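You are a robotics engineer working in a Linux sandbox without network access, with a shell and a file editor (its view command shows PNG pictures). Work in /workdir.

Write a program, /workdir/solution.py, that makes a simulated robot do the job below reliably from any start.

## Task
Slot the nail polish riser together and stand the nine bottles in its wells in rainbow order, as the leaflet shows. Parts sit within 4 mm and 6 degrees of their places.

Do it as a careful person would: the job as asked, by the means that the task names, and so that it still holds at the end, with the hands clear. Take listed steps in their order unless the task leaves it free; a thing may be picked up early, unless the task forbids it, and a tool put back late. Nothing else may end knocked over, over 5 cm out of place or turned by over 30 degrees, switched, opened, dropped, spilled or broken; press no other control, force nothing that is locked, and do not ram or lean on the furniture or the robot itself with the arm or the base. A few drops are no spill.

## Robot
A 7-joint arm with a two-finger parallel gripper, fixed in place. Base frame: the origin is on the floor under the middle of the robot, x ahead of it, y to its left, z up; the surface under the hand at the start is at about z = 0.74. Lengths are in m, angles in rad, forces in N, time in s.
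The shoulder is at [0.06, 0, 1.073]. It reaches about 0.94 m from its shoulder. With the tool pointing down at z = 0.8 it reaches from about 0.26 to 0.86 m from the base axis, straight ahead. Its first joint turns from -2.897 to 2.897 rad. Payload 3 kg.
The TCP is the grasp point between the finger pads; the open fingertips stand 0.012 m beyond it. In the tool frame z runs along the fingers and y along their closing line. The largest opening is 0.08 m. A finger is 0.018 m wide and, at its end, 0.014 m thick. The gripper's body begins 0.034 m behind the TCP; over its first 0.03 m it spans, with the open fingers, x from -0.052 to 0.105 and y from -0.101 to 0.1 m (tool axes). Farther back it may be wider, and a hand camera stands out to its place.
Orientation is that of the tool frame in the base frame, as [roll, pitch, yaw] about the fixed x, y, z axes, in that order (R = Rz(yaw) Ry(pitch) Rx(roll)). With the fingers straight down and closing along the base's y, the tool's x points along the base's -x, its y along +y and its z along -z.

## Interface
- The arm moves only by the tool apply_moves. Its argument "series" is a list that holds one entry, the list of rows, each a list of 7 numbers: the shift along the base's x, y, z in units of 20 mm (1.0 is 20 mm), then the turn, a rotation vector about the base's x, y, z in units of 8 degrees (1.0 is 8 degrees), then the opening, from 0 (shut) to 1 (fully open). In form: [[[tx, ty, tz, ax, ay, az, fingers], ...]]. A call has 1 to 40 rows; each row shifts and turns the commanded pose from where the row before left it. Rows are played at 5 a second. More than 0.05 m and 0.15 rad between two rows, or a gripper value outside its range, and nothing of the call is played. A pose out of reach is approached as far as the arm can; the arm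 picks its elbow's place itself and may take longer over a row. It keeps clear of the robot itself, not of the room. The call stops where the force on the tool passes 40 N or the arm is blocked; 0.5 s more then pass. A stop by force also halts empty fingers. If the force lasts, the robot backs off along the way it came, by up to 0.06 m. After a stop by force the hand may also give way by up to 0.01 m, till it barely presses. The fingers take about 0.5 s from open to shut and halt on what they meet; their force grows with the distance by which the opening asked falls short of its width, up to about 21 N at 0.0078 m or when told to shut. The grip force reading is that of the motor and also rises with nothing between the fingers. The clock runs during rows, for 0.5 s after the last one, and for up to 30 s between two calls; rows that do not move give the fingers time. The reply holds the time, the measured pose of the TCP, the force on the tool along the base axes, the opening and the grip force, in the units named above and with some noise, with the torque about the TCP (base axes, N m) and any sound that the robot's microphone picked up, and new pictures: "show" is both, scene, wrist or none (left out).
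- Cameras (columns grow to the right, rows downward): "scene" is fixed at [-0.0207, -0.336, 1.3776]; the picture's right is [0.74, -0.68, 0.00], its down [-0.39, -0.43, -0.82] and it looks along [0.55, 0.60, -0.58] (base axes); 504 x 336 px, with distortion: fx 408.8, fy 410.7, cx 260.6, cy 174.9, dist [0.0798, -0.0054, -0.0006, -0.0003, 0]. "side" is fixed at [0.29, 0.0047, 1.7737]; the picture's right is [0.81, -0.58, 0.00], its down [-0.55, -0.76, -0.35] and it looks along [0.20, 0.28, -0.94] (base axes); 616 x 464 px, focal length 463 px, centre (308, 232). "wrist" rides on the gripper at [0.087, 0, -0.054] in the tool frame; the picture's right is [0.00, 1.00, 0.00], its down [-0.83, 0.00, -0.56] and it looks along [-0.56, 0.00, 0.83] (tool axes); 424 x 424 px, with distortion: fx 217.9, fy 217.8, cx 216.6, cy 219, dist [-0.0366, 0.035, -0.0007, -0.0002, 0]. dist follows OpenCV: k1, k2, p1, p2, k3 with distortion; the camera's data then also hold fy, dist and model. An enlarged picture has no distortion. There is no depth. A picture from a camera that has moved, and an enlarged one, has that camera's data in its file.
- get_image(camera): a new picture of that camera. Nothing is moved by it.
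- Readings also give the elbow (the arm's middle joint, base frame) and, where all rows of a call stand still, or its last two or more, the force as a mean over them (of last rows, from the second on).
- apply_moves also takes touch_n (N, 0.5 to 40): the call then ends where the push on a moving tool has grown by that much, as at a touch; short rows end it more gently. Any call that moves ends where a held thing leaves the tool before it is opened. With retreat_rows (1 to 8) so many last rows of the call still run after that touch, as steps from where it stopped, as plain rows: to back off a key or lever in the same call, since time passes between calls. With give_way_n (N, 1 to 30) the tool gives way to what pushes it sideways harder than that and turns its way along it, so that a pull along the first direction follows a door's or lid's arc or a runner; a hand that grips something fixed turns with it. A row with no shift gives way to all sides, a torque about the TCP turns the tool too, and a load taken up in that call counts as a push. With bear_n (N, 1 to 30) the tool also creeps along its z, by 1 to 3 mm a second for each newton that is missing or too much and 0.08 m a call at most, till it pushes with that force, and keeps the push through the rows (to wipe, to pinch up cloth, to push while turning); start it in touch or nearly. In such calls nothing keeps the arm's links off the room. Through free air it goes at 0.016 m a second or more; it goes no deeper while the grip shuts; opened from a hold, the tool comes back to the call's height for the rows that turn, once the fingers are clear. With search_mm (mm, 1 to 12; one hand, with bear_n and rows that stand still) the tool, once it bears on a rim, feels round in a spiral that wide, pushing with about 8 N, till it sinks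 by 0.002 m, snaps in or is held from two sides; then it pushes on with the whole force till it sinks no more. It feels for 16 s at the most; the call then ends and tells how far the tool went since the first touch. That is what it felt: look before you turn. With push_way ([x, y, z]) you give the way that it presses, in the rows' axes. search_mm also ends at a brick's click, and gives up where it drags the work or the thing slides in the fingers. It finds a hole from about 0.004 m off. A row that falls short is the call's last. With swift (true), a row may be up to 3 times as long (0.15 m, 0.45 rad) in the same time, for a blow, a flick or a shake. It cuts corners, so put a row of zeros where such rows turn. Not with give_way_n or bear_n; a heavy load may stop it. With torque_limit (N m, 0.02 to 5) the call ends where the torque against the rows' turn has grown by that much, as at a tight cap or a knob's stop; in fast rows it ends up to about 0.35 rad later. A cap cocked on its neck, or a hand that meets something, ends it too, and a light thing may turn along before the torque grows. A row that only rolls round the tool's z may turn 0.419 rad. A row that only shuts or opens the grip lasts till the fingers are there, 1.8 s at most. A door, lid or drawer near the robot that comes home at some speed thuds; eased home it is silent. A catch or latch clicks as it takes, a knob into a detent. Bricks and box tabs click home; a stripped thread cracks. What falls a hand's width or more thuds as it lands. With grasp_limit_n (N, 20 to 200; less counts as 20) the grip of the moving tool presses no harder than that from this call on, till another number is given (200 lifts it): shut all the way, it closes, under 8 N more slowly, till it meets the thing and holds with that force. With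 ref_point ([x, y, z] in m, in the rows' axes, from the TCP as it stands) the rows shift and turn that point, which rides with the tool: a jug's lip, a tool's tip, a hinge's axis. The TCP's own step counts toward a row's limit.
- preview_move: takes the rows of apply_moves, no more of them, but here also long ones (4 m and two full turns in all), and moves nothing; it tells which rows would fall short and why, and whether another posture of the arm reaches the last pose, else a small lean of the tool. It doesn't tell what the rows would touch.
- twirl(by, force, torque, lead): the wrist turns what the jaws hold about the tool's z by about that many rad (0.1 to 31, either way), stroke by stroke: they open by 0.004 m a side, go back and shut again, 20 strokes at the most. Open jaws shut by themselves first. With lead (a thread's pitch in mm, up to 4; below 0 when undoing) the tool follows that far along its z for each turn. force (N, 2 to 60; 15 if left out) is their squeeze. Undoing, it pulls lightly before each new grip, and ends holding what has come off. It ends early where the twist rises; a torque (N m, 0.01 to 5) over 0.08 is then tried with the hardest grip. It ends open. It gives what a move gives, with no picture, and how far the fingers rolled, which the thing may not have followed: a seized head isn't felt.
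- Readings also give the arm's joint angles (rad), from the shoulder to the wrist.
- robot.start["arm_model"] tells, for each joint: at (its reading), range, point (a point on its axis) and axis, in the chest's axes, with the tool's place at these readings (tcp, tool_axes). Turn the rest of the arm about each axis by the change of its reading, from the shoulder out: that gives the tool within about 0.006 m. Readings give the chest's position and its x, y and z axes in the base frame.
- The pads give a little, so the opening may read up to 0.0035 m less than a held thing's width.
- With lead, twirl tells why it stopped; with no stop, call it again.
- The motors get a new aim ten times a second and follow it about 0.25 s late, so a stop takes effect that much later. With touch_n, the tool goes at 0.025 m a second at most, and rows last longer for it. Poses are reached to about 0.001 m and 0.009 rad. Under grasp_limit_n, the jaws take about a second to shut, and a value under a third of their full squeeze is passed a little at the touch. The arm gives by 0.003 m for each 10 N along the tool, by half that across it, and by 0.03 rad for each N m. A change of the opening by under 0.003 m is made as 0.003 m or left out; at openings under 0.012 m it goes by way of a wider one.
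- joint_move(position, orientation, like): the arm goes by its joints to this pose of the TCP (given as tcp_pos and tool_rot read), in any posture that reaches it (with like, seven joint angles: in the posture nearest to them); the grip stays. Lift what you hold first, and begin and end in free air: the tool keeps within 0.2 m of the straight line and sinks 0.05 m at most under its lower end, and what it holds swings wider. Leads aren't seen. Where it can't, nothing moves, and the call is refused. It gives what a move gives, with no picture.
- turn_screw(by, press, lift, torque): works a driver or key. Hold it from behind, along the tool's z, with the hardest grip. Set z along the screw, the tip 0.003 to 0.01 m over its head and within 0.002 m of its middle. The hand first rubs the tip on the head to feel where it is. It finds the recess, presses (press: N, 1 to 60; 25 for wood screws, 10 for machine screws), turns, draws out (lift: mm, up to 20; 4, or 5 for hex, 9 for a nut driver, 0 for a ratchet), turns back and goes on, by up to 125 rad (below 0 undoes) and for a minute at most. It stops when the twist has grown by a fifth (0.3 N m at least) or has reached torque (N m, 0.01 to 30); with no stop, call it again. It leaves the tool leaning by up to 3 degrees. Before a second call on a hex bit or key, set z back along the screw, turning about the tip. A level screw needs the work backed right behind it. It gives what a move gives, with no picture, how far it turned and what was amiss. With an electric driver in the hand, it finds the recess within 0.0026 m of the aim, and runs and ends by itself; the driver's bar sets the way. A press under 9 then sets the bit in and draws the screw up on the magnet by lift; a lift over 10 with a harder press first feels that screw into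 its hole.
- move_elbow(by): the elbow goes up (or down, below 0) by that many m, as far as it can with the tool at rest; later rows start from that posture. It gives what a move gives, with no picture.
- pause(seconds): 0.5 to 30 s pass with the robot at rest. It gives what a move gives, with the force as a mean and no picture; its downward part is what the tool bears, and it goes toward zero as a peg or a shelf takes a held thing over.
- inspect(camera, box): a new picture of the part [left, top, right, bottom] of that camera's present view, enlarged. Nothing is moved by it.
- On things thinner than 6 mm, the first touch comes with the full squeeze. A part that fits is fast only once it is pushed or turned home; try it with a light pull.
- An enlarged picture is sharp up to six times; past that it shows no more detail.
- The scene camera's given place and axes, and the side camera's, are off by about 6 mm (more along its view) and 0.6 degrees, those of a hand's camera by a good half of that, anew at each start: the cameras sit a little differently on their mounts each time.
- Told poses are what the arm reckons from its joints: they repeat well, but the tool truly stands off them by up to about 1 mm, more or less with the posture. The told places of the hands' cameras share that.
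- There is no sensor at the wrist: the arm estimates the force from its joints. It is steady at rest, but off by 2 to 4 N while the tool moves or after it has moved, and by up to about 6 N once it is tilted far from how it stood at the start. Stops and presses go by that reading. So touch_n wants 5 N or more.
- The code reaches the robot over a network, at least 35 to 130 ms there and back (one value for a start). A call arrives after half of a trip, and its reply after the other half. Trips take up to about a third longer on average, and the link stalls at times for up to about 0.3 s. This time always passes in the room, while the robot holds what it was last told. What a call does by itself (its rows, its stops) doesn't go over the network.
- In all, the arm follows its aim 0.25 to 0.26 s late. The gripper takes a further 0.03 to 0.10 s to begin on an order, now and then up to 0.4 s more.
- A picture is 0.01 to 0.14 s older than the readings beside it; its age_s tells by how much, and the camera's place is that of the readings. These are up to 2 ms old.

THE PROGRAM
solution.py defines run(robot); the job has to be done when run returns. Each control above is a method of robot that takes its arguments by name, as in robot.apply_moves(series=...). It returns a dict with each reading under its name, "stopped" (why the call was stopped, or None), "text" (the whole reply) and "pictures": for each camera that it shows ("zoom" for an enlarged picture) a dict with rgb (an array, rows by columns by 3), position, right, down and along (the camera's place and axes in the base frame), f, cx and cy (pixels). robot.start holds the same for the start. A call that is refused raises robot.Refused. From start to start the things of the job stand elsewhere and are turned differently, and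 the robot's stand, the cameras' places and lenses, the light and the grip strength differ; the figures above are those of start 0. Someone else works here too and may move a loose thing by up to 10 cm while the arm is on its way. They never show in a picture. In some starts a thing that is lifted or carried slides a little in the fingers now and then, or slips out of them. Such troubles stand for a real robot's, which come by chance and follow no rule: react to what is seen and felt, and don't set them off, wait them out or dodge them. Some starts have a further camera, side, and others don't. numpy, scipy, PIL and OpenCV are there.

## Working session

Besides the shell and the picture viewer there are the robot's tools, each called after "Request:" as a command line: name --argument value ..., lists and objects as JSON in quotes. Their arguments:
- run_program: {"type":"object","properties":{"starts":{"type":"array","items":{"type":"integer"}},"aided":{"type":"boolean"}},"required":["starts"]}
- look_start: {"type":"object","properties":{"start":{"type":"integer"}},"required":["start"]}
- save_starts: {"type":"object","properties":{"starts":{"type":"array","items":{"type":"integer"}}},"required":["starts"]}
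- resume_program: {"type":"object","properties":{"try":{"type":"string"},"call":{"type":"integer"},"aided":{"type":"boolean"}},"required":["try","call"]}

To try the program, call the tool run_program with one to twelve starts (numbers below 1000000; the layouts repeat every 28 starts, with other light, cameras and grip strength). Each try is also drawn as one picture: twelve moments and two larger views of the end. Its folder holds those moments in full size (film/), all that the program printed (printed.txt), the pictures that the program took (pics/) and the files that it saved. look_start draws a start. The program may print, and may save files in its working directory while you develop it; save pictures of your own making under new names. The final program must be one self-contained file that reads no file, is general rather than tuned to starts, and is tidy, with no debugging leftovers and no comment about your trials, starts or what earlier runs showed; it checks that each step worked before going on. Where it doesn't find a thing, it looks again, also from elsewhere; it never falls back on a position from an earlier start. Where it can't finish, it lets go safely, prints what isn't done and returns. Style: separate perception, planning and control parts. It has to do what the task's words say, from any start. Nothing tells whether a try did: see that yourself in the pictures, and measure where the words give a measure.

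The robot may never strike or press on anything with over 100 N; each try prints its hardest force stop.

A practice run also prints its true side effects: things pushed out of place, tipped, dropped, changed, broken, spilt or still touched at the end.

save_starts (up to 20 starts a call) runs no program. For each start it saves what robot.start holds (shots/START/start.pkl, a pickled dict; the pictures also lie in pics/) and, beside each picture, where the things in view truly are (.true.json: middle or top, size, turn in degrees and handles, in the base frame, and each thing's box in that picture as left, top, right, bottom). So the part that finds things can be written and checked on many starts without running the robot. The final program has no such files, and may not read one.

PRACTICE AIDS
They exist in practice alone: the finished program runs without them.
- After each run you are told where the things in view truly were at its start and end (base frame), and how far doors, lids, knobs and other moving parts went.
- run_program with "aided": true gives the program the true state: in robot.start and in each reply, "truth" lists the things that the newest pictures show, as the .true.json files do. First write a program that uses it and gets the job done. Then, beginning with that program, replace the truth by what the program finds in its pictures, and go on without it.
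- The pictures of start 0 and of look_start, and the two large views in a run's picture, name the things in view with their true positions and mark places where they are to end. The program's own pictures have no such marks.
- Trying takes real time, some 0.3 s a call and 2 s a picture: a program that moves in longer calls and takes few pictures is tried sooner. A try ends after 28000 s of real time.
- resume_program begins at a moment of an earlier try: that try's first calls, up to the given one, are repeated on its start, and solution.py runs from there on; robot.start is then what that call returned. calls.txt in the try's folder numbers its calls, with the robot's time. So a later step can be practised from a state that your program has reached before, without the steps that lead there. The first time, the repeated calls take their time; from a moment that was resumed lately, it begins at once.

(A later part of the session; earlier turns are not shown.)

```bash
cd /workdir; ls runs/021_start24 runs/021_start24/film | head -50; wc runs/021_start24/trace.txt; cut -c1-220 runs/021_start24/trace.txt | head -90
```

```text
runs/021_start24:
calls.txt
film
film.png
pics
printed.txt
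solution.py
trace.pkl
trace.txt

runs/021_start24/film:
00_0s.png
01_20s.png
02_78s.png
03_96s.png
04_114s.png
05_138s.png
06_177s.png
07_228s.png
08_337s.png
09_410s.png
10_525s.png
11_588s.png
  84 1509 7180 runs/021_start24/trace.txt
  16    34   riser True m 0.94 n 1150 [ 0.1  3.   1.4  0.3 -0.  -0.2] err [-0.3  0.3  0.8] tilt 3.2/3
  16    34 find -> missing []
  20    52   riser True m 0.92 n 980 [ 0.1 -0.1 -0.   0.   0.   0. ] err [-0.2  0.2  0.8] tilt 3.2/3
  20    52 find -> missing []
  20    52 surveyed; mount [ 0.6 -0.8 -0.8  0.1  0.2  0.2] real 207s
  20    52 PICK panel 2 -> left panel cost 2.4 at [ 0.567 -0.221  0.803] tilt 0 pick [-0. -0.  0.] put [97.  0. -3.] open 16 real 260s
  22    78   measure panel 2 True m 0.85 n 184 [ 0.1 -0.3 -0.   0.   0.  -0. ] err [-0.  -0.1 -0.1] tilt 0.1/0
  24    83   measure panel 2 True m 0.86 n 142 [-0.2 -0.2  0.6 -0.1 -0.1 -0. ] err [-0.1  0.2  0.5] tilt 0.1/0
  26    86 PUT panel 2 -> left panel
  28    91   hold True m 0.94 n 115 [ 0.5 -0.  -0.  -0.  -0.   0.1] err [-0.6  0.3  0.2] tilt 3.2/3
  28    91   riser True m 0.94 n 100 [-0.1 -0.1  0.1 -0.1 -0.  -0.1] err [-0.3  0.1  0.9] tilt 3.2/3
  30    94   hold True m 0.89 n 113 [ 0.1  0.  -0.   0.  -0.1  0. ] err [-0.3 -0.3  0. ] tilt 3.2/3
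  30    94   riser True m 0.91 n 54 [-0.1 -0.2 -0.1 -0.   0.  -0.2] err [-0.4 -0.1  0.8] tilt 3.2/3
  33    97   hold True m 0.88 n 113 [-0.  0. -0. -0. -0.  0.] err [ 0.  -0.6  0.2] tilt 3.1/3
  33    97   PRESS 7 height 9.9 [ 0.4 -0.6  9.8  0.1  0.1  0. ]
  35    98   hold True m 0.87 n 115 [-0. -0. -0. -0. -0. -0.] err [-0.  -0.3  0.6] tilt 3.1/3
  35    98   riser True m 0.94 n 49 [-0.1 -0.1 -0.  -0.   0.   0. ] err [-0.5 -0.2  0.8] tilt 3.2/3
  38   101   hold True m 0.89 n 115 [ 0.1 -0.  -0.1 -0.  -0.   0. ] err [-0.5 -0.1  0.9] tilt 3.1/3
  38   101   PRESS 7 height 9.6 [0.1 0.2 9.5 0.1 0.1 0.1]
  40   103   hold True m 0.90 n 115 [-0. -0. -0.  0.  0. -0.] err [-0.4  0.1  0.3] tilt 3.1/3
  40   103   riser True m 0.92 n 48 [ 0.2  0.2  0.   0.   0.  -0. ] err [-0.3 -0.   0.8] tilt 3.2/3
  43   106   hold True m 0.89 n 115 [ 0.  0. -0. -0.  0.  0.] err [-0.4  0.4  0.4] tilt 3.5/3
  43   106   PRESS 7 height 10.3 [ 0.1 -1.9  9.9 -0.3 -0.2 -0.3]
  45   107   hold True m 0.91 n 115 [ 0.   0.  -0.   0.  -0.1 -0. ] err [-0.1 -0.5  0.8] tilt 3.5/3
  45   107   riser True m 0.93 n 49 [-0.   0.1  0.   0.   0.   0. ] err [-0.4  0.   0.8] tilt 3.2/3
  48   110   hold True m 0.90 n 115 [-0.  -0.  -0.   0.   0.2 -0. ] err [-0.   0.3  0.7] tilt 3.3/3
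  48   110   PRESS 7 height 10.2 [ 0.9  1.2 10.2  0.  -0.2  0.1]
  50   111   hold True m 0.92 n 113 [-0.  0. -0.  0. -0. -0.] err [ 0.1 -0.4  0.3] tilt 3.4/3
  50   111   riser True m 0.89 n 52 [-0.2 -0.  -0.   0.  -0.  -0. ] err [-0.6  0.   0.8] tilt 3.2/3
  53   114   hold True m 0.89 n 115 [ 0.  -0.  -0.1  0.   0.1  0. ] err [-0.3  0.3 -0.2] tilt 3.4/3
  53   114   PRESS 7 height 10.4 [ 1.7  0.1 10.3  0.  -0.2  0.2]
  55   115   hold True m 0.90 n 115 [ 0. -0. -0.  0.  0. -0.] err [-0.4 -0.6  0.4] tilt 3.4/3
  55   115   riser True m 0.91 n 53 [ 0.  -0.1 -0.1 -0.   0.  -0. ] err [-0.5 -0.1  0.8] tilt 3.2/3
  58   119   hold True m 0.89 n 114 [ 0.  -0.  -0.   0.  -0.1  0. ] err [ 0.2 -0.1 -0.2] tilt 3.5/3
  58   119   PRESS 7 height 0.4 [-0.3  0.   0.4  0.  -0.3 -0.1]
  61   122   riser True m 0.89 n 99 [ 0.4 -0.   0.  -0.   0.   0.1] err [-0.1 -0.1  0.8] tilt 3.2/3
  61   122   measure panel 2 True m 0.70 n 200 [ 0.7  0.1  0.5 -0.1 -5.4  0.2] err [-0.1 -0.3  0.5] tilt 8.5/8
  65   129   riser True m 0.82 n 703 [ 0. -0. -0. -0. -0.  0.] err [-0.3  0.2  1. ] tilt 3.1/3
  65   129 INSPECTED 2 views; base tilt 3.1 err [-0.3  0.2  1. ] tilt 3.1/3 | left panel [ 0.5  0.4  0.  -0.4 -5.4  0.2] 1
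  65   129 PICK panel 1 -> right panel cost 0.3 at [ 0.567 -0.269  0.803] tilt 0 pick [-0. -0. -0.] put [97.  0. -3.] open 24 real 575s
  67   138   measure panel 1 True m 0.80 n 184 [ 0.3 -0.4 -0.  -0.1  0.  -0.1] err [-0.  -0.3 -0.1] tilt 0.1/0
  69   143   measure panel 1 True m 0.76 n 144 [ 0.   0.   0.4 -0.1 -0.   0.1] err [ 0.  -0.3  0.3] tilt 0.1/0
  71   146 PUT panel 1 -> right panel
  73   151   hold True m 0.86 n 113 [ 0.  -0.  -0.   0.   0.   0.1] err [0.1 0.4 0.9] tilt 3.2/3
  73   151   riser True m 0.96 n 74 [ 0.  -0.1 -0.4 -0.1 -0.  -0. ] err [-0.2  0.1  0.6] tilt 3.1/3
  75   155   hold True m 0.90 n 112 [-0.  0.  0. -0.  0.  0.] err [ 0.1 -0.2  0.4] tilt 3.2/3
  75   155   riser True m 0.96 n 48 [-0.3  0.   0.   0.   0.  -0. ] err [-0.5  0.1  0.6] tilt 3.1/3
  78   158   hold True m 0.93 n 112 [ 0.1 -0.  -0.   0.1 -0.2 -0. ] err [ 0.2 -0.2  0.7] tilt 3.0/3
  78   158   PRESS 7 height -1.6 [ 0.  -0.1 -2.   0.3  0.  -0. ]
  82   163   riser True m 0.94 n 80 [ 0.1  0.  -0.1  0.  -0.   0. ] err [0.6 0.2 0.5] tilt 3.1/3
  82   163   measure panel 1 True m 0.75 n 201 [ 0.6  0.   0.9 -0.1 -5.4 -0.1] err [-0.1 -0.2  0.1] tilt 8.5/8
  86   170   riser True m 0.76 n 964 [ 0.  0. -0.  0. -0. -0.] err [0.9 0.  1. ] tilt 2.8/3
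  86   170 INSPECTED 2 views; base tilt 2.8 err [0.9 0.  1. ] tilt 2.8/3 | left panel [ 0.2  0.2 -1.4 -1.  -6.   0.2] | right panel [ 0.6  0.1  0.6 -0.5 -5.8 -0. ] 2
  86   170 STRAIGHTEN panel 2 [ 0.2  0.2 -1.4 -1.  -6.   0.2]
  92   186   riser True m 0.66 n 273 [ 0.3 -0.1 10.1 -0.7 -5.8 -0.1] err [-0.1 -0.1 11. ] tilt 8.7/3
  92   186   measure panel 2 True m 0.77 n 201 [ 0.1  0.   0.3  0.1 -0.1  0.1] err [-0.3  0.6  0.5] tilt 8.8/8
  96   193   riser True m 0.72 n 1008 [-0.1  0.1 -0.2  0.   0.1  0. ] err [-0.3 -0.9  7.5] tilt 5.2/3
  96   193 INSPECTED 2 views; base tilt 5.2 err [-0.3 -0.9  7.5] tilt 5.2/3 0
  96   193 PICK panel 2 -> left panel cost 3.5 at [0.362 0.138 0.796] tilt 9 pick [ 92.  31. -10.] put [95. 34. -4.] open 24 real 802s
  98   213   measure panel 2 True m 0.76 n 193 [ 0.3 -0.2  0.7  0.1 -0.2 -0.3] err [-0.4  0.6 -0.1] tilt 8.7/8
 100   219   measure panel 2 True m 0.86 n 153 [-0.2  0.4  0.6  0.3  0.1  0. ] err [-0.7  0.7  0.5] tilt 8.6/8
 102   222 PUT panel 2 -> left panel
 104   224   hold True m 0.72 n 60 [ 12.7   4.7   4.   -0.2 -71.2  -0.1] err [-2.6 31.7 -9.8] tilt 67.4/12
 104   224   riser False m 0.39 n 140 [ 0.  0. -0.  0.  0. -0.] err [ 24.7  -6.9 -35.5] tilt 5.2/18
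 104   224 SETBACK the riser is no longer where it was
 108   232   measure panel 1 False m 0.11 n 294 [ 0.  0.  0.  0.  0. -0.] err [ 157.1  -30.  -187.6] tilt 8.5/27
 108   232   measure red False m 0.26 n 276 [0. 0. 0. 0. 0. 0.] err [ 0.2  0.1 -0.6] tilt 0.4/0
 108   232   measure yellow False m 0.38 n 279 [-0. -0.  0.  0. -0. -0.] err [ 0.  -0.1 -0.4] tilt 0.5/0
 108   232   measure teal False m 0.24 n 138 [ 0.  0.  0.  0. -0.  0.] err [0.1 0.2 0.7] tilt 0.3/0
 108   232   measure blue False m 0.26 n 276 [ 0.  0.  0.  0. -0. -0.] err [-0.4  0.7  0. ] tilt 0.5/0
 108   232   measure purple False m 0.44 n 276 [ 0. -0.  0. -0.  0. -0.] err [-0.4  0.   0.4] tilt 0.5/0
 108   232 find -> missing ['base', 'panel 1', 'red', 'yellow', 'teal', 'blue', 'purple']
 118   280 find -> missing ['base']
 128   321 find -> missing ['base']
 138   350 find -> missing ['base']
 142   370 find -> missing ['base']
 152   394 find -> missing ['base']
 162   424 find -> missing ['base']
 172   454 find -> missing ['base']
 176   475 find -> missing ['base']
 186   498 find -> missing ['base']
 196   529 find -> missing ['base']
 206   558 find -> missing ['base']
 209   588 END real 2508s cpu 263s mem 245
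```

View /workdir/runs/021_start24/film.png

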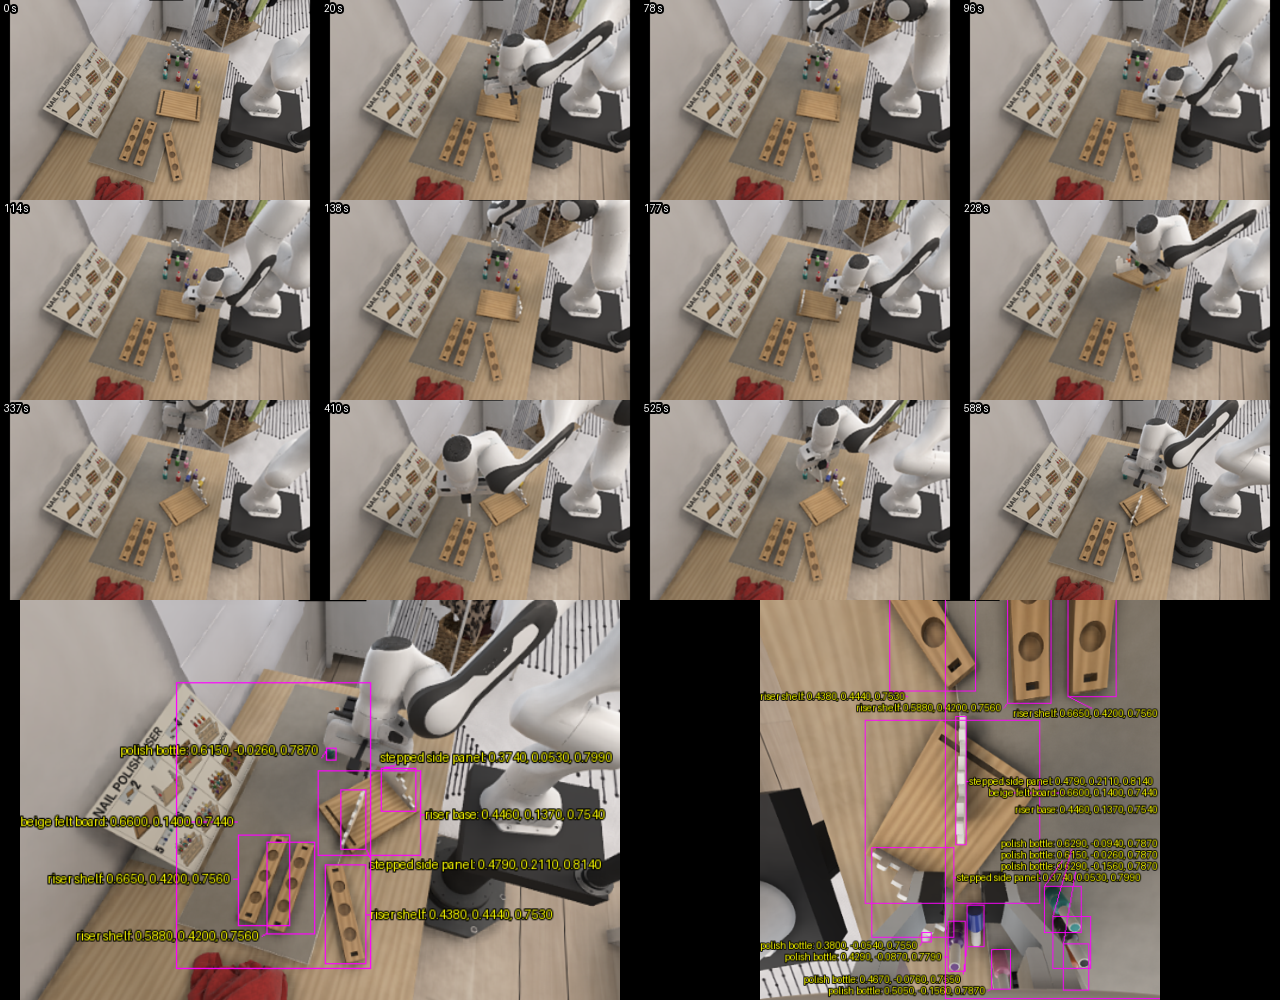

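```bash
cd /workdir; sed -n 283,345p src/45_plan.py; sed -n 84,110p runs/021_start24/calls.txt | cut -c1-200; cat dev/shows.py | head -50
```

```text
        move = plan_move(self.reach, part, spots, space, self.tried)
        if move is None and tilt_of(part.pose) > 20 * DEG:
            turned = [spot for spot in free_spots(self.world, part, SIDEWAYS)
                      if plan_move(self.reach, part.at(spot[1]), spots[:4], onward)]
            move = plan_move(self.reach, part, turned, space, self.tried)
        return move

    def unblock(self, part, place):
        """A move that takes away a loose part which keeps the hand from this one."""
        loose = [other for other in self.world.loose() if other is not part]
        bare = self.space(part, *loose)
        wish = self.into_place(part, place, bare) or self.regrip(part, place, bare)
        if wish is None:
            return None

        def room(other):
            space = Space(self.world, [other])
            return min(space.hand(wish.pick.tool, wish.pick.opening), space.hand(wish.put.tool, wish.put.opening),
                       space.load(part.at(shifted(part.pose, UP * 20 * MM))), space.load(part.at(wish.put.part)))

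        for other in sorted(loose, key=room):
            move = self.set_aside(other, self.space(other), part) if room(other) < 40 * MM else None
            if move:
                return move
        return None

    def out_of_the_way(self):
        """A move for a part that would be much harder to get at once the riser stands beside it, or None."""
        def effort(part, things):
            space = Space(self.world, things)
            stances = ((grip, pick_stance(self.reach, space, part, grip)) for grip in GRIPS[part.shape])
            return min((grip.cost + stance.cost for grip, stance in stances if stance), default=np.inf)

        base = self.world.base
        for part in self.world.loose():
            if part.shape is not PANEL and gap_between(part, base) < 0.1:
                before = PLACES[:4] if part.shape is SHELF else [place for place in PLACES if place.name != part.name]
                riser = [Thing(place.name, place.shape, base.pose @ place.pose) for place in before]
                if effort(part, [base] + riser) > effort(part, [base]) + 3:
                    if move := self.set_aside(part, self.space(part)):
                        return move
        return None

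    def put_down(self, move):
        """Plans the second half of the move anew for the way its part is really held. Returns whether there is one."""
        world, space = self.world, self.space()
        grip = Grip(inverse(world.hold), move.grip.width, 0)
        if move.place and (move.place not in self.open_places() or self.straightening()):
            return self.put_away(move)
        goals = self.seat_for(move.part, move.place) if move.place else [(0, move.put.part)]
        put = put_stance(self.reach, space, move.part.shape, goals, grip)
        if put is None or not (move.place or space.load(move.part.at(put.part)) > 10 * MM):
            return self.put_away(move)
        move.put = put
        return True

    def put_away(self, move, away_from=None):
        """Sends the held part to a free spot instead. Returns whether there is one."""
        part, grip = move.part, Grip(inverse(self.world.hold), move.grip.width, 0)
        spots = [(cost + extra, pose) for rests, extra in ((UPRIGHT, 0), (SIDEWAYS, 3))
                 for cost, pose in free_spots(self.world, part, rests, away_from)]
        put = put_stance(self.reach, self.space(), part.shape, spots, grip)
        move.place, move.put = None, put or move.put
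84 167.0 s inspect
85 170.1 s apply_moves
86 170.2 s inspect
87 177.4 s apply_moves
88 181.5 s apply_moves
89 182.9 s apply_moves
90 184.4 s apply_moves
91 186.0 s apply_moves
92 186.2 s inspect
93 190.1 s apply_moves
94 190.3 s inspect
95 193.4 s apply_moves
96 193.5 s inspect
97 213.3 s apply_moves
98 213.4 s inspect
99 218.6 s apply_moves
100 218.7 s inspect
101 220.3 s apply_moves
102 221.6 s apply_moves
103 223.8 s apply_moves
104 224.0 s inspect
105 228.3 s apply_moves
106 228.5 s inspect
107 232.0 s apply_moves
108 232.1 s inspect
109 265.9 s apply_moves
110 266.2 s inspect
import sys; sys.path.insert(0,'/workdir/dev')
from tr import *
# shows.py o|p scale cols run:n,n run:n ...
over=sys.argv[1]=='o'; k=float(sys.argv[2]); ims=[]; labs=[]
for a in sys.argv[4:]:
    run,ns=a.split(':'); T=trace(run); keys=[l['n'] for l in T['log']]
    for n in map(int,ns.split(',')):
        n=min(x for x in keys if x>=n); v,W=view(T,n); labs.append('%s:%d'%(run.split('start')[1],n))
        if over:
            nxt=T['by'][keys[min(keys.index(n)+1,len(keys)-1)]]['world']
            if W.held and nxt['held']: W.hold=nxt['hold']
            th=W.things()+([W.load(v.tool)] if W.held else [])
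            ims.append(draw(v,[t for t in th if len(t.shape.edges)],W.things(),k=k,held=W.held and W.held.name))
        else: ims.append(cv2.resize(v.rgb,None,fx=k,fy=k,interpolation=cv2.INTER_CUBIC))
sheet(ims,'/tmp/v/s.png',int(sys.argv[3]),labs); print('ok')
```

```bash
cd /workdir; ls -d runs/*start24 runs/*start52 runs/*start80 2>/dev/null; for r in runs/*start24 runs/*start52; do echo "== $r"; tail -3 $r/printed.txt | cut -c1-200; done; grep -E "PRESS|measure panel|measure shelf|SETBACK|PICK|INSP" runs/020_start52/trace.txt | cut -c1-170 | head -70
```

```text
runs/010_start24
runs/018_start24
runs/020_start52
runs/021_start24
== runs/010_start24
== runs/018_start24
Setback: green won't go into its place
Setback: green won't go into its place
The riser is built and the nine bottles stand in rainbow order.
== runs/021_start24
Setback: the riser is no longer where it was
Stopped: it isn't getting any further. Not in place: left panel, right panel, bottom shelf, middle shelf, top shelf, red, orange, yellow, green, teal, blue, purple, pink, black.
== runs/020_start52
Setback: the riser stands a little differently
Setback: stopped in row 4: the held thing left the tool; the commanded pose is now the measured one
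Stopped: it isn't getting any further. Not in place: left panel, right panel, bottom shelf, middle shelf, top shelf, red, orange, yellow, green, teal, blue, purple, pink, black.
  20    50 PICK panel 2 -> right panel cost 0.8 at [ 0.568 -0.222  0.802] tilt 0 pick [-0.  0. -0.] put [97.  0. -3.] open 16 real 266s
  22    73   measure panel 2 True m 0.92 n 189 [ 0.3  0.3 -0.2  0.4  0.1  0. ] 
  24    78   measure panel 2 True m 0.87 n 142 [-0.1 -0.3  0.4 -0.5  0.   0.1] 
  33    93   PRESS 7 height 4.7 [ 0.7 -1.3  3.9 -0.6 -0.1 -0.2]
  35    94   PRESS 14 height 4.1 [ 1.  -1.7  0.5 -2.7  0.1 -0.2]
  38    98   measure panel 2 True m 0.79 n 203 [ 1.5 -0.1 -3.1  1.4  2.5 -0.6] 
  42   105 PICK panel 1 -> left panel cost 1.8 at [ 0.568 -0.27   0.803] tilt 1 pick [-0. -1. -1.] put [97.  1. -2.] open 24 real 460s
  44   113   measure panel 1 True m 0.83 n 187 [ 0.3 -0.5 -0.8 -0.4  0.6  0.3] 
  46   118   measure panel 1 True m 0.90 n 141 [-0.2 -0.3  0.2 -0.5  0.2  0.2] 
  55   132   PRESS 7 height 7.4 [ 1.2 -0.5  6.7  0.5 -0.1  0. ]
  57   134   PRESS 14 height 7.4 [ 1.2 -0.3  6.8  0.4 -0.  -0. ]
  62   138   PRESS 7 height -2.9 [-0.2 -1.  -3.1 -0.2  0.   0.1]
  65   141   measure panel 1 True m 0.77 n 205 [-0.8 -0.5 -1.   1.2 -1.2  0.1] 
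  65   141 PICK shelf 3 -> bottom shelf cost 0.3 at [0.44  0.444 0.753] tilt 3 pick [118.   2.  -2.] put [187.   1.   1.] open 62 real 606s
  67   145   measure shelf 3 True m 0.97 n 201 [-0.5  0.4 -0.3  0.4  0.   0.2] 
  69   150   measure shelf 3 True m 0.95 n 134 [-0.4  0.2  0.2  0.4  0.1  0. ] 
  78   162   PRESS 7 height 18.8 [-2.   0.9 18.4 -0.1  0.2  0.2]
  83   166   PRESS 7 height 18.7 [-1.4  0.5 18.3 -0.1  0.2 -0.3]
  88   169   PRESS 7 height 18.7 [-1.2 -0.4 18.5  0.1  0.  -0.3]
  93   173   PRESS 7 height 19.1 [-2.3  1.4 18.4 -0.2 -0.2  0.5]
  98   177   PRESS 7 height 4.2 [ 0.2  0.7  3.2  0.2  0.4 -0.3]
 100   179   PRESS 14 height 2.7 [ 0.4  0.3  2.5 -0.3  0.  -0.3]
 103   182   measure shelf 3 True m 0.90 n 185 [ 2.3  0.8  1.2 -0.1  1.1 -0.3] 
 103   182 PICK shelf 1 -> middle shelf cost 0.6 at [0.589 0.418 0.757] tilt 1 pick [90.  0.  1.] put [187.   4.   1.] open 58 real 852s
 105   187   measure shelf 1 True m 0.99 n 199 [-2.2  0.8 -1.8  0.2  0.4  0.1] 
 107   191   measure shelf 1 True m 0.97 n 130 [-0.1  0.1 -0.1  0.1  0.1  0. ] 
 111   198   measure panel 2 True m 0.84 n 31 [ 0.3  0.   0.  -0.  -0.2 -0. ] 
 116   206   PRESS 7 height 3.4 [-1.5  0.2  1.9 -0.1 -0.6  0.7]
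 118   207   PRESS 14 height 4.2 [-1.8 -0.5  2.  -0.2 -0.9  0.4]
 121   210   measure shelf 1 True m 0.89 n 185 [-1.3 -0.3  0.3 -0.1 -0.9  0.4] 
 121   210 PICK shelf 2 -> top shelf cost 0.3 at [0.667 0.419 0.756] tilt 1 pick [90.  0.  1.] put [ 7. -4. -2.] open 62 real 964s
 123   215   measure shelf 2 True m 0.99 n 199 [-0.8  0.3 -0.6  0.1  0.1  0.4] 
 125   219   measure shelf 2 True m 0.97 n 133 [-0.4  0.3 -0.   0.1  0.1  0. ] 
 134   233   PRESS 7 height 4.1 [ 0.5  0.2  1.4 -0.   1.3  0. ]
 136   235   PRESS 14 height 4.5 [ 0.1  0.3  1.1  0.7  1.5 -0. ]
 139   238   measure shelf 2 True m 0.98 n 172 [ 1.8  0.5  0.3  0.1  1.1 -0. ] 
 139   238 PICK orange -> orange cost 0.1 at [ 0.63  -0.157  0.787] tilt 0 pick [-44.   0.   0.] put [-8. -4. -0.] open 34 real 1085s
 145   252 SETBACK stopped in row 3: the held thing left the tool; the commanded pose is now the measured one
 150   263 PICK orange -> orange cost 0.5 at [ 0.63  -0.157  0.787] tilt 0 pick [-29.   0.   0.] put [-23.  -4.   0.] open 34 real 1163s
 158   283   measure shelf 2 True m 0.92 n 156 [ 0.2  0.   0.1  0.  -0.   0. ] 
 160   287   measure shelf 2 True m 0.93 n 104 [ 0.1 -0.1  0.   0.  -0.1 -0.1] 
 163   290   PRESS 7 height 1.3 [ 0.6  0.9  1.3 -0.1 -0.   0. ]
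 166   293 PICK red -> red cost 0.7 at [ 0.529 -0.033  0.787] tilt 0 pick [-4. 10.  0.] put [-8.  6. -0.] open 34 real 1287s
 174   310   measure shelf 2 True m 0.86 n 83 [ 0.   0.1  0.1 -0.   0.1 -0. ] 
 176   313   measure shelf 2 True m 0.86 n 67 [-0.   0.2  0.1 -0.   0.2  0. ] 
 179   316   PRESS 7 height 11.6 [ 1.5 -0.2 11.4 -0.4  0.1  0. ]
 181   317   measure shelf 2 True m 0.87 n 66 [-0.   0.1  0.1 -0.   0.2 -0. ] 
 184   320   PRESS 7 height 2.0 [ 0.1  0.2  1.9  0.1 -0.3 -0. ]
 187   323 PICK yellow -> yellow cost 1.4 at [ 0.397 -0.     0.779] tilt 0 pick [-0. 10. -0.] put [-8.  6. -0.] open 34 real 1425s
 195   339   measure shelf 2 True m 0.91 n 86 [ 0.4 -0.5 -0.   0.  -0.1  0. ] 
 197   343   measure shelf 2 True m 0.83 n 44 [ 0.1 -0.1 -0.   0.  -0.   0. ] 
 200   346   PRESS 7 height 1.6 [ 1.2  1.   1.5  0.2 -0.   0. ]
 203   350 PICK yellow -> yellow cost 0.4 at [0.522 0.207 0.884] tilt 3 pick [37. -2. -2.] put [-23.  -3.   1.] open 34 real 1547s
 211   364   measure shelf 2 True m 0.94 n 79 [ 0.4 -0.1 -0.   0.  -0.1  0. ] 
 213   367   measure shelf 2 True m 0.86 n 50 [ 0.1  0.  -0.1  0.  -0.2 -0.1] 
 216   371   PRESS 7 height 0.6 [ 1.   0.4  0.5 -0.1 -0.2  0. ]
 219   375 PICK yellow -> yellow cost 0.7 at [0.522 0.207 0.885] tilt 3 pick [37. -3. -2.] put [-23.  -3.   1.] open 34 real 1635s
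 227   389   measure shelf 2 True m 0.96 n 79 [ 0.2 -0.2 -0.   0.   0.   0. ] 
 229   392   measure shelf 2 True m 0.86 n 48 [ 0.1 -0.  -0.1  0.  -0.1 -0.1] 
 232   396   PRESS 7 height 0.9 [ 0.5  0.4  0.8 -0.2  0.  -0. ]
 235   399 PICK yellow -> yellow cost 0.9 at [0.523 0.206 0.885] tilt 3 pick [ 6.  7. -0.] put [-8.  6.  0.] open 34 real 1711s
 244   412   measure shelf 2 True m 0.92 n 85 [ 0.1  0.  -0.1  0.  -0.   0. ] 
 249   418   PRESS 7 height 8.9 [ 1.6  0.1  8.7 -0.2 -0.1  0. ]
 251   420 SETBACK the riser stands a little differently
 260   438 PICK shelf 2 -> top shelf cost 3.3 at [0.465 0.199 0.844] tilt 4 pick [187.  -9.   1.] put [187.  -7.   1.] open 62 real 1828s
 262   448   measure shelf 2 True m 0.94 n 114 [-1.3  1.4 -0.   0.1  0.5 -0.1] 
 264   452   measure shelf 2 True m 0.93 n 89 [ 0.2  0.3  0.2  0.1 -0.3 -0. ] 
 268   457   measure panel 2 True m 0.90 n 84 [ 0.   0.1 -0.1  0.1 -0.1  0. ] 
 270   462   measure panel 2 True m 0.89 n 42 [ 0.1  0.1 -0.1  0.1 -0.1  0. ] 
 273   466   PRESS 7 height 5.8 [-2.2 -0.2  2.4 -0.7 -1.4  0.1]
```

```bash
cd /workdir; cat src/10_geometry.py
```

```text
"""Slots the nail polish riser together and stands the bottles in it in rainbow order.

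The file has five parts: geometry (poses and shapes), perception (pictures to poses),
planning (reach, clearance, grips, free places), control (the arm) and the job itself.
Lengths are in metres, angles in radians, and poses are 4 x 4 matrices in the base frame.
"""
import itertools
from contextlib import suppress
from dataclasses import dataclass, field
from functools import lru_cache

import cv2
import numpy as np
from scipy.ndimage import gaussian_filter1d
from scipy.optimize import least_squares, linear_sum_assignment
from scipy.spatial.transform import Rotation

# ======================================================================================
# Geometry
# ======================================================================================

MM = 0.001
DEG = np.pi / 180
UP = np.array([0.0, 0.0, 1.0])

OPEN = 80 * MM                      # the fingers' largest opening
TABLE_Z = 0.74
FELT_Z = TABLE_Z + 8 * MM
FELT_HALF = np.array([450, 175]) * MM
TABLE_X, TABLE_Y = (-0.7, 0.5), (-0.4, 0.19)    # the open table top, from the felt's middle
BOARD = 16 * MM                     # thickness of the base and of a shelf
SLOT_X = 105 * MM                   # slots and mortises lie this far from the middle
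SLOT_DEPTH = 10 * MM
WELL_DEPTH = 10 * MM
WELL_X = np.array([-60, 0, 60]) * MM
STEP_Y = np.array([-50, 0, 50]) * MM
TREAD_Z = np.array([24, 54, 84]) * MM
TAB_HEIGHT = 16 * MM
BOTTLE_HEIGHT = 78 * MM
BOTTLE_RADIUS = 15 * MM
HOLDER_FLOOR = 5 * MM

# The leaflet's rows from the top step down, each from left to right as seen from the front.
RAINBOW = (("red", "orange", "yellow"), ("green", "teal", "blue"), ("purple", "pink", "black"))
COLOURS = sum(RAINBOW, ())


def pose_of(position=(0, 0, 0), turn=(0, 0, 0)):
    """The pose with this position and this rotation vector."""
    pose = np.eye(4)
    pose[:3, :3] = Rotation.from_rotvec(turn).as_matrix()
    pose[:3, 3] = position
    return pose


def frame_of(position, x, y, z):
    """The pose with this position and, as nearly as can be, these axes."""
    u, _, vt = np.linalg.svd(np.column_stack([x, y, z]))
    pose = pose_of(position)
    pose[:3, :3] = u @ vt
    return pose


def flat_pose(x, y, z, yaw):
    return pose_of((x, y, z), (0, 0, yaw))


def inverse(pose):
    return np.linalg.inv(pose)


def moved(pose, points):
    return np.asarray(points) @ pose[:3, :3].T + pose[:3, 3]


def shifted(pose, shift):
    return pose_of(shift) @ pose


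def turn_of(rotation):
    return Rotation.from_matrix(rotation[:3, :3]).as_rotvec()


def yaw_of(vector):
    return np.arctan2(vector[1], vector[0])


def tilt_of(pose):
    return np.arccos(np.clip(pose[2, 2], -1, 1))


def wrapped(angle, middle=0.0):
    return (angle - middle + np.pi) % (2 * np.pi) - np.pi + middle


def unit(vectors):
    vectors = np.asarray(vectors, float)
    return vectors / np.maximum(np.linalg.norm(vectors, axis=-1, keepdims=True), 1e-12)


def distance(a, b):
    """How far apart the origins of two poses are."""
    return np.linalg.norm(a[:3, 3] - b[:3, 3])


def axis_pose(foot, axis):
    """A pose at `foot` whose z runs along `axis`."""
    hinge = np.cross(UP, axis)
    return pose_of(foot, unit(hinge) * np.arctan2(np.linalg.norm(hinge), axis[2]))


def tool_pose(position, heading, pitch=0.0, roll=0.0):
    """A pose of the hand, fingers down. Its camera looks toward `heading`; `pitch` leans it that way."""
    pose = pose_of(position)
    pose[:3, :3] = Rotation.from_euler("xyz", [roll, pitch, heading]).as_matrix() @ np.diag([-1.0, 1.0, -1.0])
    return pose


def tool_angles(pose):
    """Heading, pitch and roll of a pose of the hand; the heading is unwrapped to suit the wrist's range."""
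    roll, pitch, heading = Rotation.from_matrix(pose[:3, :3] @ np.diag([-1.0, 1.0, -1.0])).as_euler("xyz")
    return np.array([wrapped(heading, yaw_of(pose[:3, 3]) + 45 * DEG), pitch, roll])


class Solid:
    """A convex body given by its faces, with its corners and with points spread over its skin."""

    def __init__(self, normals, corners, skin):
        self.normals, self.corners, self.skin = normals, corners, skin
        self.offsets = (corners @ normals.T).max(0)

    def at(self, pose):
        return Solid(self.normals @ pose[:3, :3].T, moved(pose, self.corners), moved(pose, self.skin))

    def gap(self, points):
        """Each point's distance from the body (a little less near corners), negative inside it."""
        return (points @ self.normals.T - self.offsets).max(-1)

    def blocks(self, eye, points, margin):
        """Which lines of sight from `eye` to `points` cross the body grown by `margin`."""
        room = self.offsets + margin - self.normals @ eye
        rate = (points - eye) @ self.normals.T
        reach = room / np.where(np.abs(rate) < 1e-12, 1e-12, rate)
        enter = np.where(rate < -1e-12, reach, 0.0).max(1)
        leave = np.where(rate >= -1e-12, reach, 1.0).min(1)
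        return np.maximum(enter, 0.0) < np.minimum(leave, 1.0)


def box(xs, ys, zs, spacing=6):
    """A box between these bounds (mm)."""
    ticks = [np.linspace(a, b, int(np.ceil(abs(b - a) / spacing)) + 1) for a, b in (xs, ys, zs)]
    grid = np.stack(np.meshgrid(*ticks, indexing="ij"), -1)
    on_skin = np.ones(grid.shape[:3], bool)
    on_skin[1:-1, 1:-1, 1:-1] = False
    corners = np.array(list(itertools.product(xs, ys, zs))) * MM
    return Solid(np.vstack([np.eye(3), -np.eye(3)]), corners, grid[on_skin] * MM)


def spokes(count):
    angles = np.arange(count) * 2 * np.pi / count
    return np.column_stack([np.cos(angles), np.sin(angles), np.zeros(count)])


def cylinder(radius, bottom, top):
    """An upright cylinder (mm)."""
    heights = np.linspace(bottom, top, int((top - bottom) / 6) + 2)
    rings = [(spokes(16) * radius + UP * z) * MM for z in heights]
    skin = np.vstack(rings + [[UP * bottom * MM, UP * top * MM]])
    return Solid(np.vstack([spokes(16), UP, -UP]), np.vstack([rings[0], rings[-1]]), skin)


# An edge sample is a row of: point, tangent, the normals of the two faces that meet there, and two flags.
POINT, TANGENT, FACE, FLANK, CREASE, BRIGHT = slice(0, 3), slice(3, 6), slice(6, 9), slice(9, 12), 12, 13


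def edge_samples(points, tangents, face, flank, crease=True, bright=False):
    """`crease`: the edge shows also where both faces are seen. `bright`: the face is lighter than the flank."""
    rows = np.zeros((len(points), 14))
    rows[:, POINT] = np.asarray(points) * MM
    rows[:, TANGENT], rows[:, FACE], rows[:, FLANK] = unit(tangents), unit(face), unit(flank)
    rows[:, CREASE], rows[:, BRIGHT] = crease, bright
    return rows


def line_edge(a, b, face, flank, spacing, **flags):
    a, b = np.array(a, float), np.array(b, float)
    length = np.linalg.norm(b - a)
    inset = min(2.0, 0.25 * length) / length
    steps = np.linspace(inset, 1 - inset, max(3, int(length / spacing)))
    return edge_samples(a + np.outer(steps, b - a), b - a, face, flank, **flags)


def rectangle_edges(x, half_x, half_y, z, spacing, hole=False):
    """The rim of a level rectangle (mm), or of a rectangular hole, which is dark inside."""
    corners = [(x + i * half_x, j * half_y, z) for i, j in ((-1, -1), (1, -1), (1, 1), (-1, 1))]
    rows = []
    for a, b in zip(corners, corners[1:] + corners[:1]):
        outward = np.cross(np.subtract(b, a), UP)
        rows.append(line_edge(a, b, UP, -outward if hole else outward, spacing, bright=hole))
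    return np.vstack(rows)


def ring_edges(x, radius, z, face, flank, count, **flags):
    """A level circle (mm); `face` and `flank` are normals given as (outward, upward)."""
    out = spokes(count)
    return edge_samples(out * radius + (x, 0, z), np.cross(UP, out),
                        out * face[0] + UP * face[1], out * flank[0] + UP * flank[1], **flags)


def panel_edges():
    """The stepped outline on both faces and across them, with the chamfered top of each tab."""
    outline, rows = [(75, 0), (-75, 0)], []
    for y, z in zip(STEP_Y / MM, TREAD_Z / MM):
        outline += [(y - 25, z), (y - 8, z), (y - 8, z + 14), (y + 8, z + 14), (y + 8, z), (y + 25, z)]
        corners = np.array([(-1, -1), (1, -1), (1, 1), (-1, 1), (-1, -1)])
        shoulder, top = ([(*(corner * half + (0, y)), z + height) for corner in corners]
                         for half, height in (((4, 8), 14), ((3, 6), 16)))
        for i, across in enumerate((True, False, True, False)):
            side = unit(np.cross(np.subtract(top[i + 1], top[i]), UP))
            chamfer = np.cross(np.subtract(top[i + 1], top[i]), np.subtract(top[i], shoulder[i]))
            rows += [line_edge(*ring[i:i + 2], face, flank, 1.5 if across else 5, crease=across)
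                     for ring, face, flank in ((top, UP, chamfer), (shoulder, chamfer, side))]
    outline = np.array([(0, y, z) for y, z in outline], float)
    across = np.array([4.0, 0, 0])
    normals = unit(np.cross(across, np.roll(outline, -1, 0) - outline))
    shoulders = np.arange(4, len(outline), 6)
    for i, (a, b) in enumerate(zip(outline, np.roll(outline, -1, 0))):
        if i not in shoulders:
            rows += [line_edge(a + s * across, b + s * across, normals[i], s * across, 5) for s in (-1, 1)]
            if i - 1 not in shoulders:
                rows.append(line_edge(a - across, a + across, normals[i], normals[i - 1], 1.5))
    return np.vstack(rows)


def bottle_edges():
    profile = np.array([(0, 0), (14, 0), (15, 0.8), (14.9, 35.4), (13.8, 38.3), (10.5, 41.5), (7, 43),
                        (7, 43.9), (9.2, 43.9), (8.5, 77.3), (0, 77.6)])
    steps = np.diff(profile, axis=0)
    normals = np.column_stack([steps[:, 1], -steps[:, 0]])
    rows = [ring_edges(0, *profile[i], normals[i], normals[i - 1], 40, crease=False) for i in (1, 2, 3, 4, 5, 9)]
    rows.append(ring_edges(0, *profile[8], normals[8], normals[7], 28))
    rows.append(ring_edges(0, 6.7, 77.9, (0, 1), (-0.1, 1), 28, bright=True))
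    facets = spokes(96)
    for i in (2, 8):
        for before, out, after in zip(facets[0::2], facets[1::2], np.roll(facets, -2, 0)[0::2]):
            a, b = (out * r + UP * z for r, z in profile[i:i + 2])
            sides = [side * normals[i, 0] + UP * normals[i, 1] for side in (before, after)]
            rows.append(line_edge(a, b, *sides, 3, crease=False))
    return np.vstack(rows)


def moved_edges(pose, edges):
    rows = np.vstack(edges)
    rows[:, POINT] = moved(pose, rows[:, POINT])
    for direction in (TANGENT, FACE, FLANK):
        rows[:, direction] = rows[:, direction] @ pose[:3, :3].T
    return rows


class Shape:
    """A kind of thing: solids for clearance and sight lines, edges for fitting, and the `match` a true fit has.

    The edges of its `underside` lie in shadow and count only when it has turned over.
    """

    def __init__(self, solids, edges=(), match=0.7, underside=()):
        self.solids, self.match = solids, match
        self.edges, self.all_edges = (np.vstack([np.zeros((0, 14)), *rows]) for rows in (edges, (*edges, *underside)))
        self.corners = np.vstack([solid.corners for solid in solids])
        self.skin = np.vstack([solid.skin for solid in solids])
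        self.middle = (self.corners.min(0) + self.corners.max(0)) / 2
        self.radius = np.linalg.norm(self.corners - self.middle, axis=1).max()


# Every part's origin is the middle of its underside. A panel's steps rise toward its +y.
BASE = Shape([box((-125, 125), (-87, 87), (0, 16))],
             [rectangle_edges(0, 125, 87, 16, 7)]
             + [rectangle_edges(x, 4.5, 75.6, 16, 6, hole=True) for x in (-105, 105)])
SHELF_FACE = [rectangle_edges(0, 120, 23, 16, 6)] + [rectangle_edges(x, 4.75, 8.75, 16, 3, hole=True) for x in (-105, 105)]
SHELF = Shape([box((-120, 120), (-23, 23), (0, 16))],
              SHELF_FACE + [ring_edges(x, 16.05, 16, (0, 1), (-1, 0), 28, bright=True) for x in WELL_X / MM],
              underside=[moved_edges(pose_of(UP * BOARD, (np.pi, 0, 0)), SHELF_FACE)]
              + [line_edge((x, y, 0), (x, y, 16), (x, 0, 0), (0, y, 0), 4) for x in (-120, 120) for y in (-23, 23)])
PANEL = Shape([box((-4, 4), (y - 25, y + 25), (0, z)) for y, z in zip(STEP_Y / MM, TREAD_Z / MM)]
              + [box((-4, 4), (y - 8, y + 8), (z, z + 15)) for y, z in zip(STEP_Y / MM, TREAD_Z / MM)],
              [panel_edges()], 0.55)
BOTTLE = Shape([cylinder(15, 1, 36), cylinder(11, 0, 41), cylinder(8.4, 41, 77.5)], [bottle_edges()], 0.5)
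CAP, CAP_DOT = cylinder(9, 45, 78), cylinder(6.5, 77, 78)
BODY_POINTS = np.vstack([spokes(6) * 10 + UP * z for z in (9, 20, 31)]) * MM
CAP_POINTS = np.vstack([spokes(4) * 4 + UP * z for z in (51, 60, 69)]) * MM
HOLDER = Shape([box((-40, 40), (-50, 50), (0, 16))], [rectangle_edges(0, 40, 50, 16, 5)])
FELT = Shape([box((-450, 450), (-175, 175), (0, 8), 100)], [rectangle_edges(0, 450, 175, 8, 15)])


@lru_cache(maxsize=None)
def hand_solids(opening_mm):
    """The fingers at this opening, then the hand's body, its camera and the wrist, in the tool frame."""
    inner = opening_mm / 2
    fingers = [box(xs, sorted((side * inner, side * (inner + thickness))), zs, 50)
               for side in (-1, 1)
               for xs, thickness, zs in (((-9, 9), 14.5, (-8, 12)), ((-10, 10), 21, (-19, -8)),
                                         ((-11, 11), 28, (-36, -19)))]
    return fingers + [box((-22, 22), (-101, 101), (-55, -34), 50), box((-33, 33), (-104, 104), (-135, -55), 50),
                      box((-53, -22), (-30, 30), (-135, -44), 50), box((66, 106), (-20, 20), (-80, -34), 50),
                      box((22, 90), (-12, 12), (-135, -55), 50), box((-62, 62), (-62, 62), (-290, -135), 50)]


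@dataclass(eq=False)
class Thing:
    """A part or an obstacle, and where it is believed to be; while it is `lost`, where it last was."""
    name: str
    shape: Shape
    pose: np.ndarray
    lost: bool = False

    @property
    def middle(self):
        return moved(self.pose, self.shape.middle)

    def at(self, pose):
        return Thing(self.name, self.shape, pose)


def open_edges(thing, others):
    """The thing's edges, but for the rims of holes that other things fill."""
    edges = thing.shape.edges if tilt_of(thing.pose) < 50 * DEG else thing.shape.all_edges
    near = [other for other in others if other is not thing and
            np.linalg.norm(other.middle - thing.middle) < other.shape.radius + thing.shape.radius]
    keep = edges[:, BRIGHT] == 0
    keep[~keep] = room_at(moved(thing.pose, edges[~keep, POINT]), near) > 3 * MM
    return edges[keep]


def joined(name, things):
    """The things as one rigid thing, in the frame of the first."""
    solids, edges = [], []
    for thing in things:
        pose = inverse(things[0].pose) @ thing.pose
        solids += [solid.at(pose) for solid in thing.shape.solids]
        edges.append(moved_edges(pose, [open_edges(thing, things)]))
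    return Thing(name, Shape(solids, edges, 0.58), things[0].pose)


def resting(shape, *turns):
    """The pose of a shape on the level z = 0, its middle over the origin, after these turns (degrees about x, y, x)."""
    pose = pose_of(turn=Rotation.from_euler("xyx"[:len(turns)], turns, degrees=True).as_rotvec())
    return shifted(pose, -np.append(moved(pose, shape.middle)[:2], moved(pose, shape.corners)[:, 2].min()))


def twins(shape):
    """The turns about its own z that leave a shape as it was (a selection, for a bottle)."""
    count = {BOTTLE: 24, PANEL: 1}.get(shape, 2)
    return [flat_pose(0, 0, 0, 2 * np.pi * i / count) for i in range(count)]


def aligned(shape, pose, like):
    """Of the poses that put a shape in the same place as `pose` does, the one nearest to `like`."""
    if shape is BOTTLE:
        return frame_of(pose[:3, 3], *(axis_pose((0, 0, 0), pose[:3, 2] @ like[:3, :3])[:3, :3].T @ like[:3, :3].T))
    return max((pose @ twin for twin in twins(shape)), key=lambda twin: twin[:3, 0] @ like[:3, 0])


def mismatch(shape, a, b):
    """How far the shape's middle lies apart at two poses, and by what angle it is turned."""
    a = aligned(shape, a, b)
    return np.linalg.norm(moved(a, shape.middle) - moved(b, shape.middle)), np.linalg.norm(turn_of(inverse(a) @ b))


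def lowest_of(thing):
    return moved(thing.pose, thing.shape.corners)[:, 2].min()


def gap_between(a, b):
    """How far two things are apart, below zero where they overlap; roughly, when they are far apart."""
    gap = np.linalg.norm(a.middle - b.middle) - a.shape.radius - b.shape.radius
    if gap > 30 * MM:
        return gap
    return min(solid.gap(moved(inverse(one.pose) @ other.pose, other.shape.skin)).min()
               for one, other in ((a, b), (b, a)) for solid in one.shape.solids)


def room_at(points, things):
    """Each point's distance from the nearest of these things."""
    room = np.full(np.shape(points)[:-1], np.inf)
    for thing in things:
        local = moved(inverse(thing.pose), points)
        for solid in thing.shape.solids:
            room = np.minimum(room, solid.gap(local))
    return room
```

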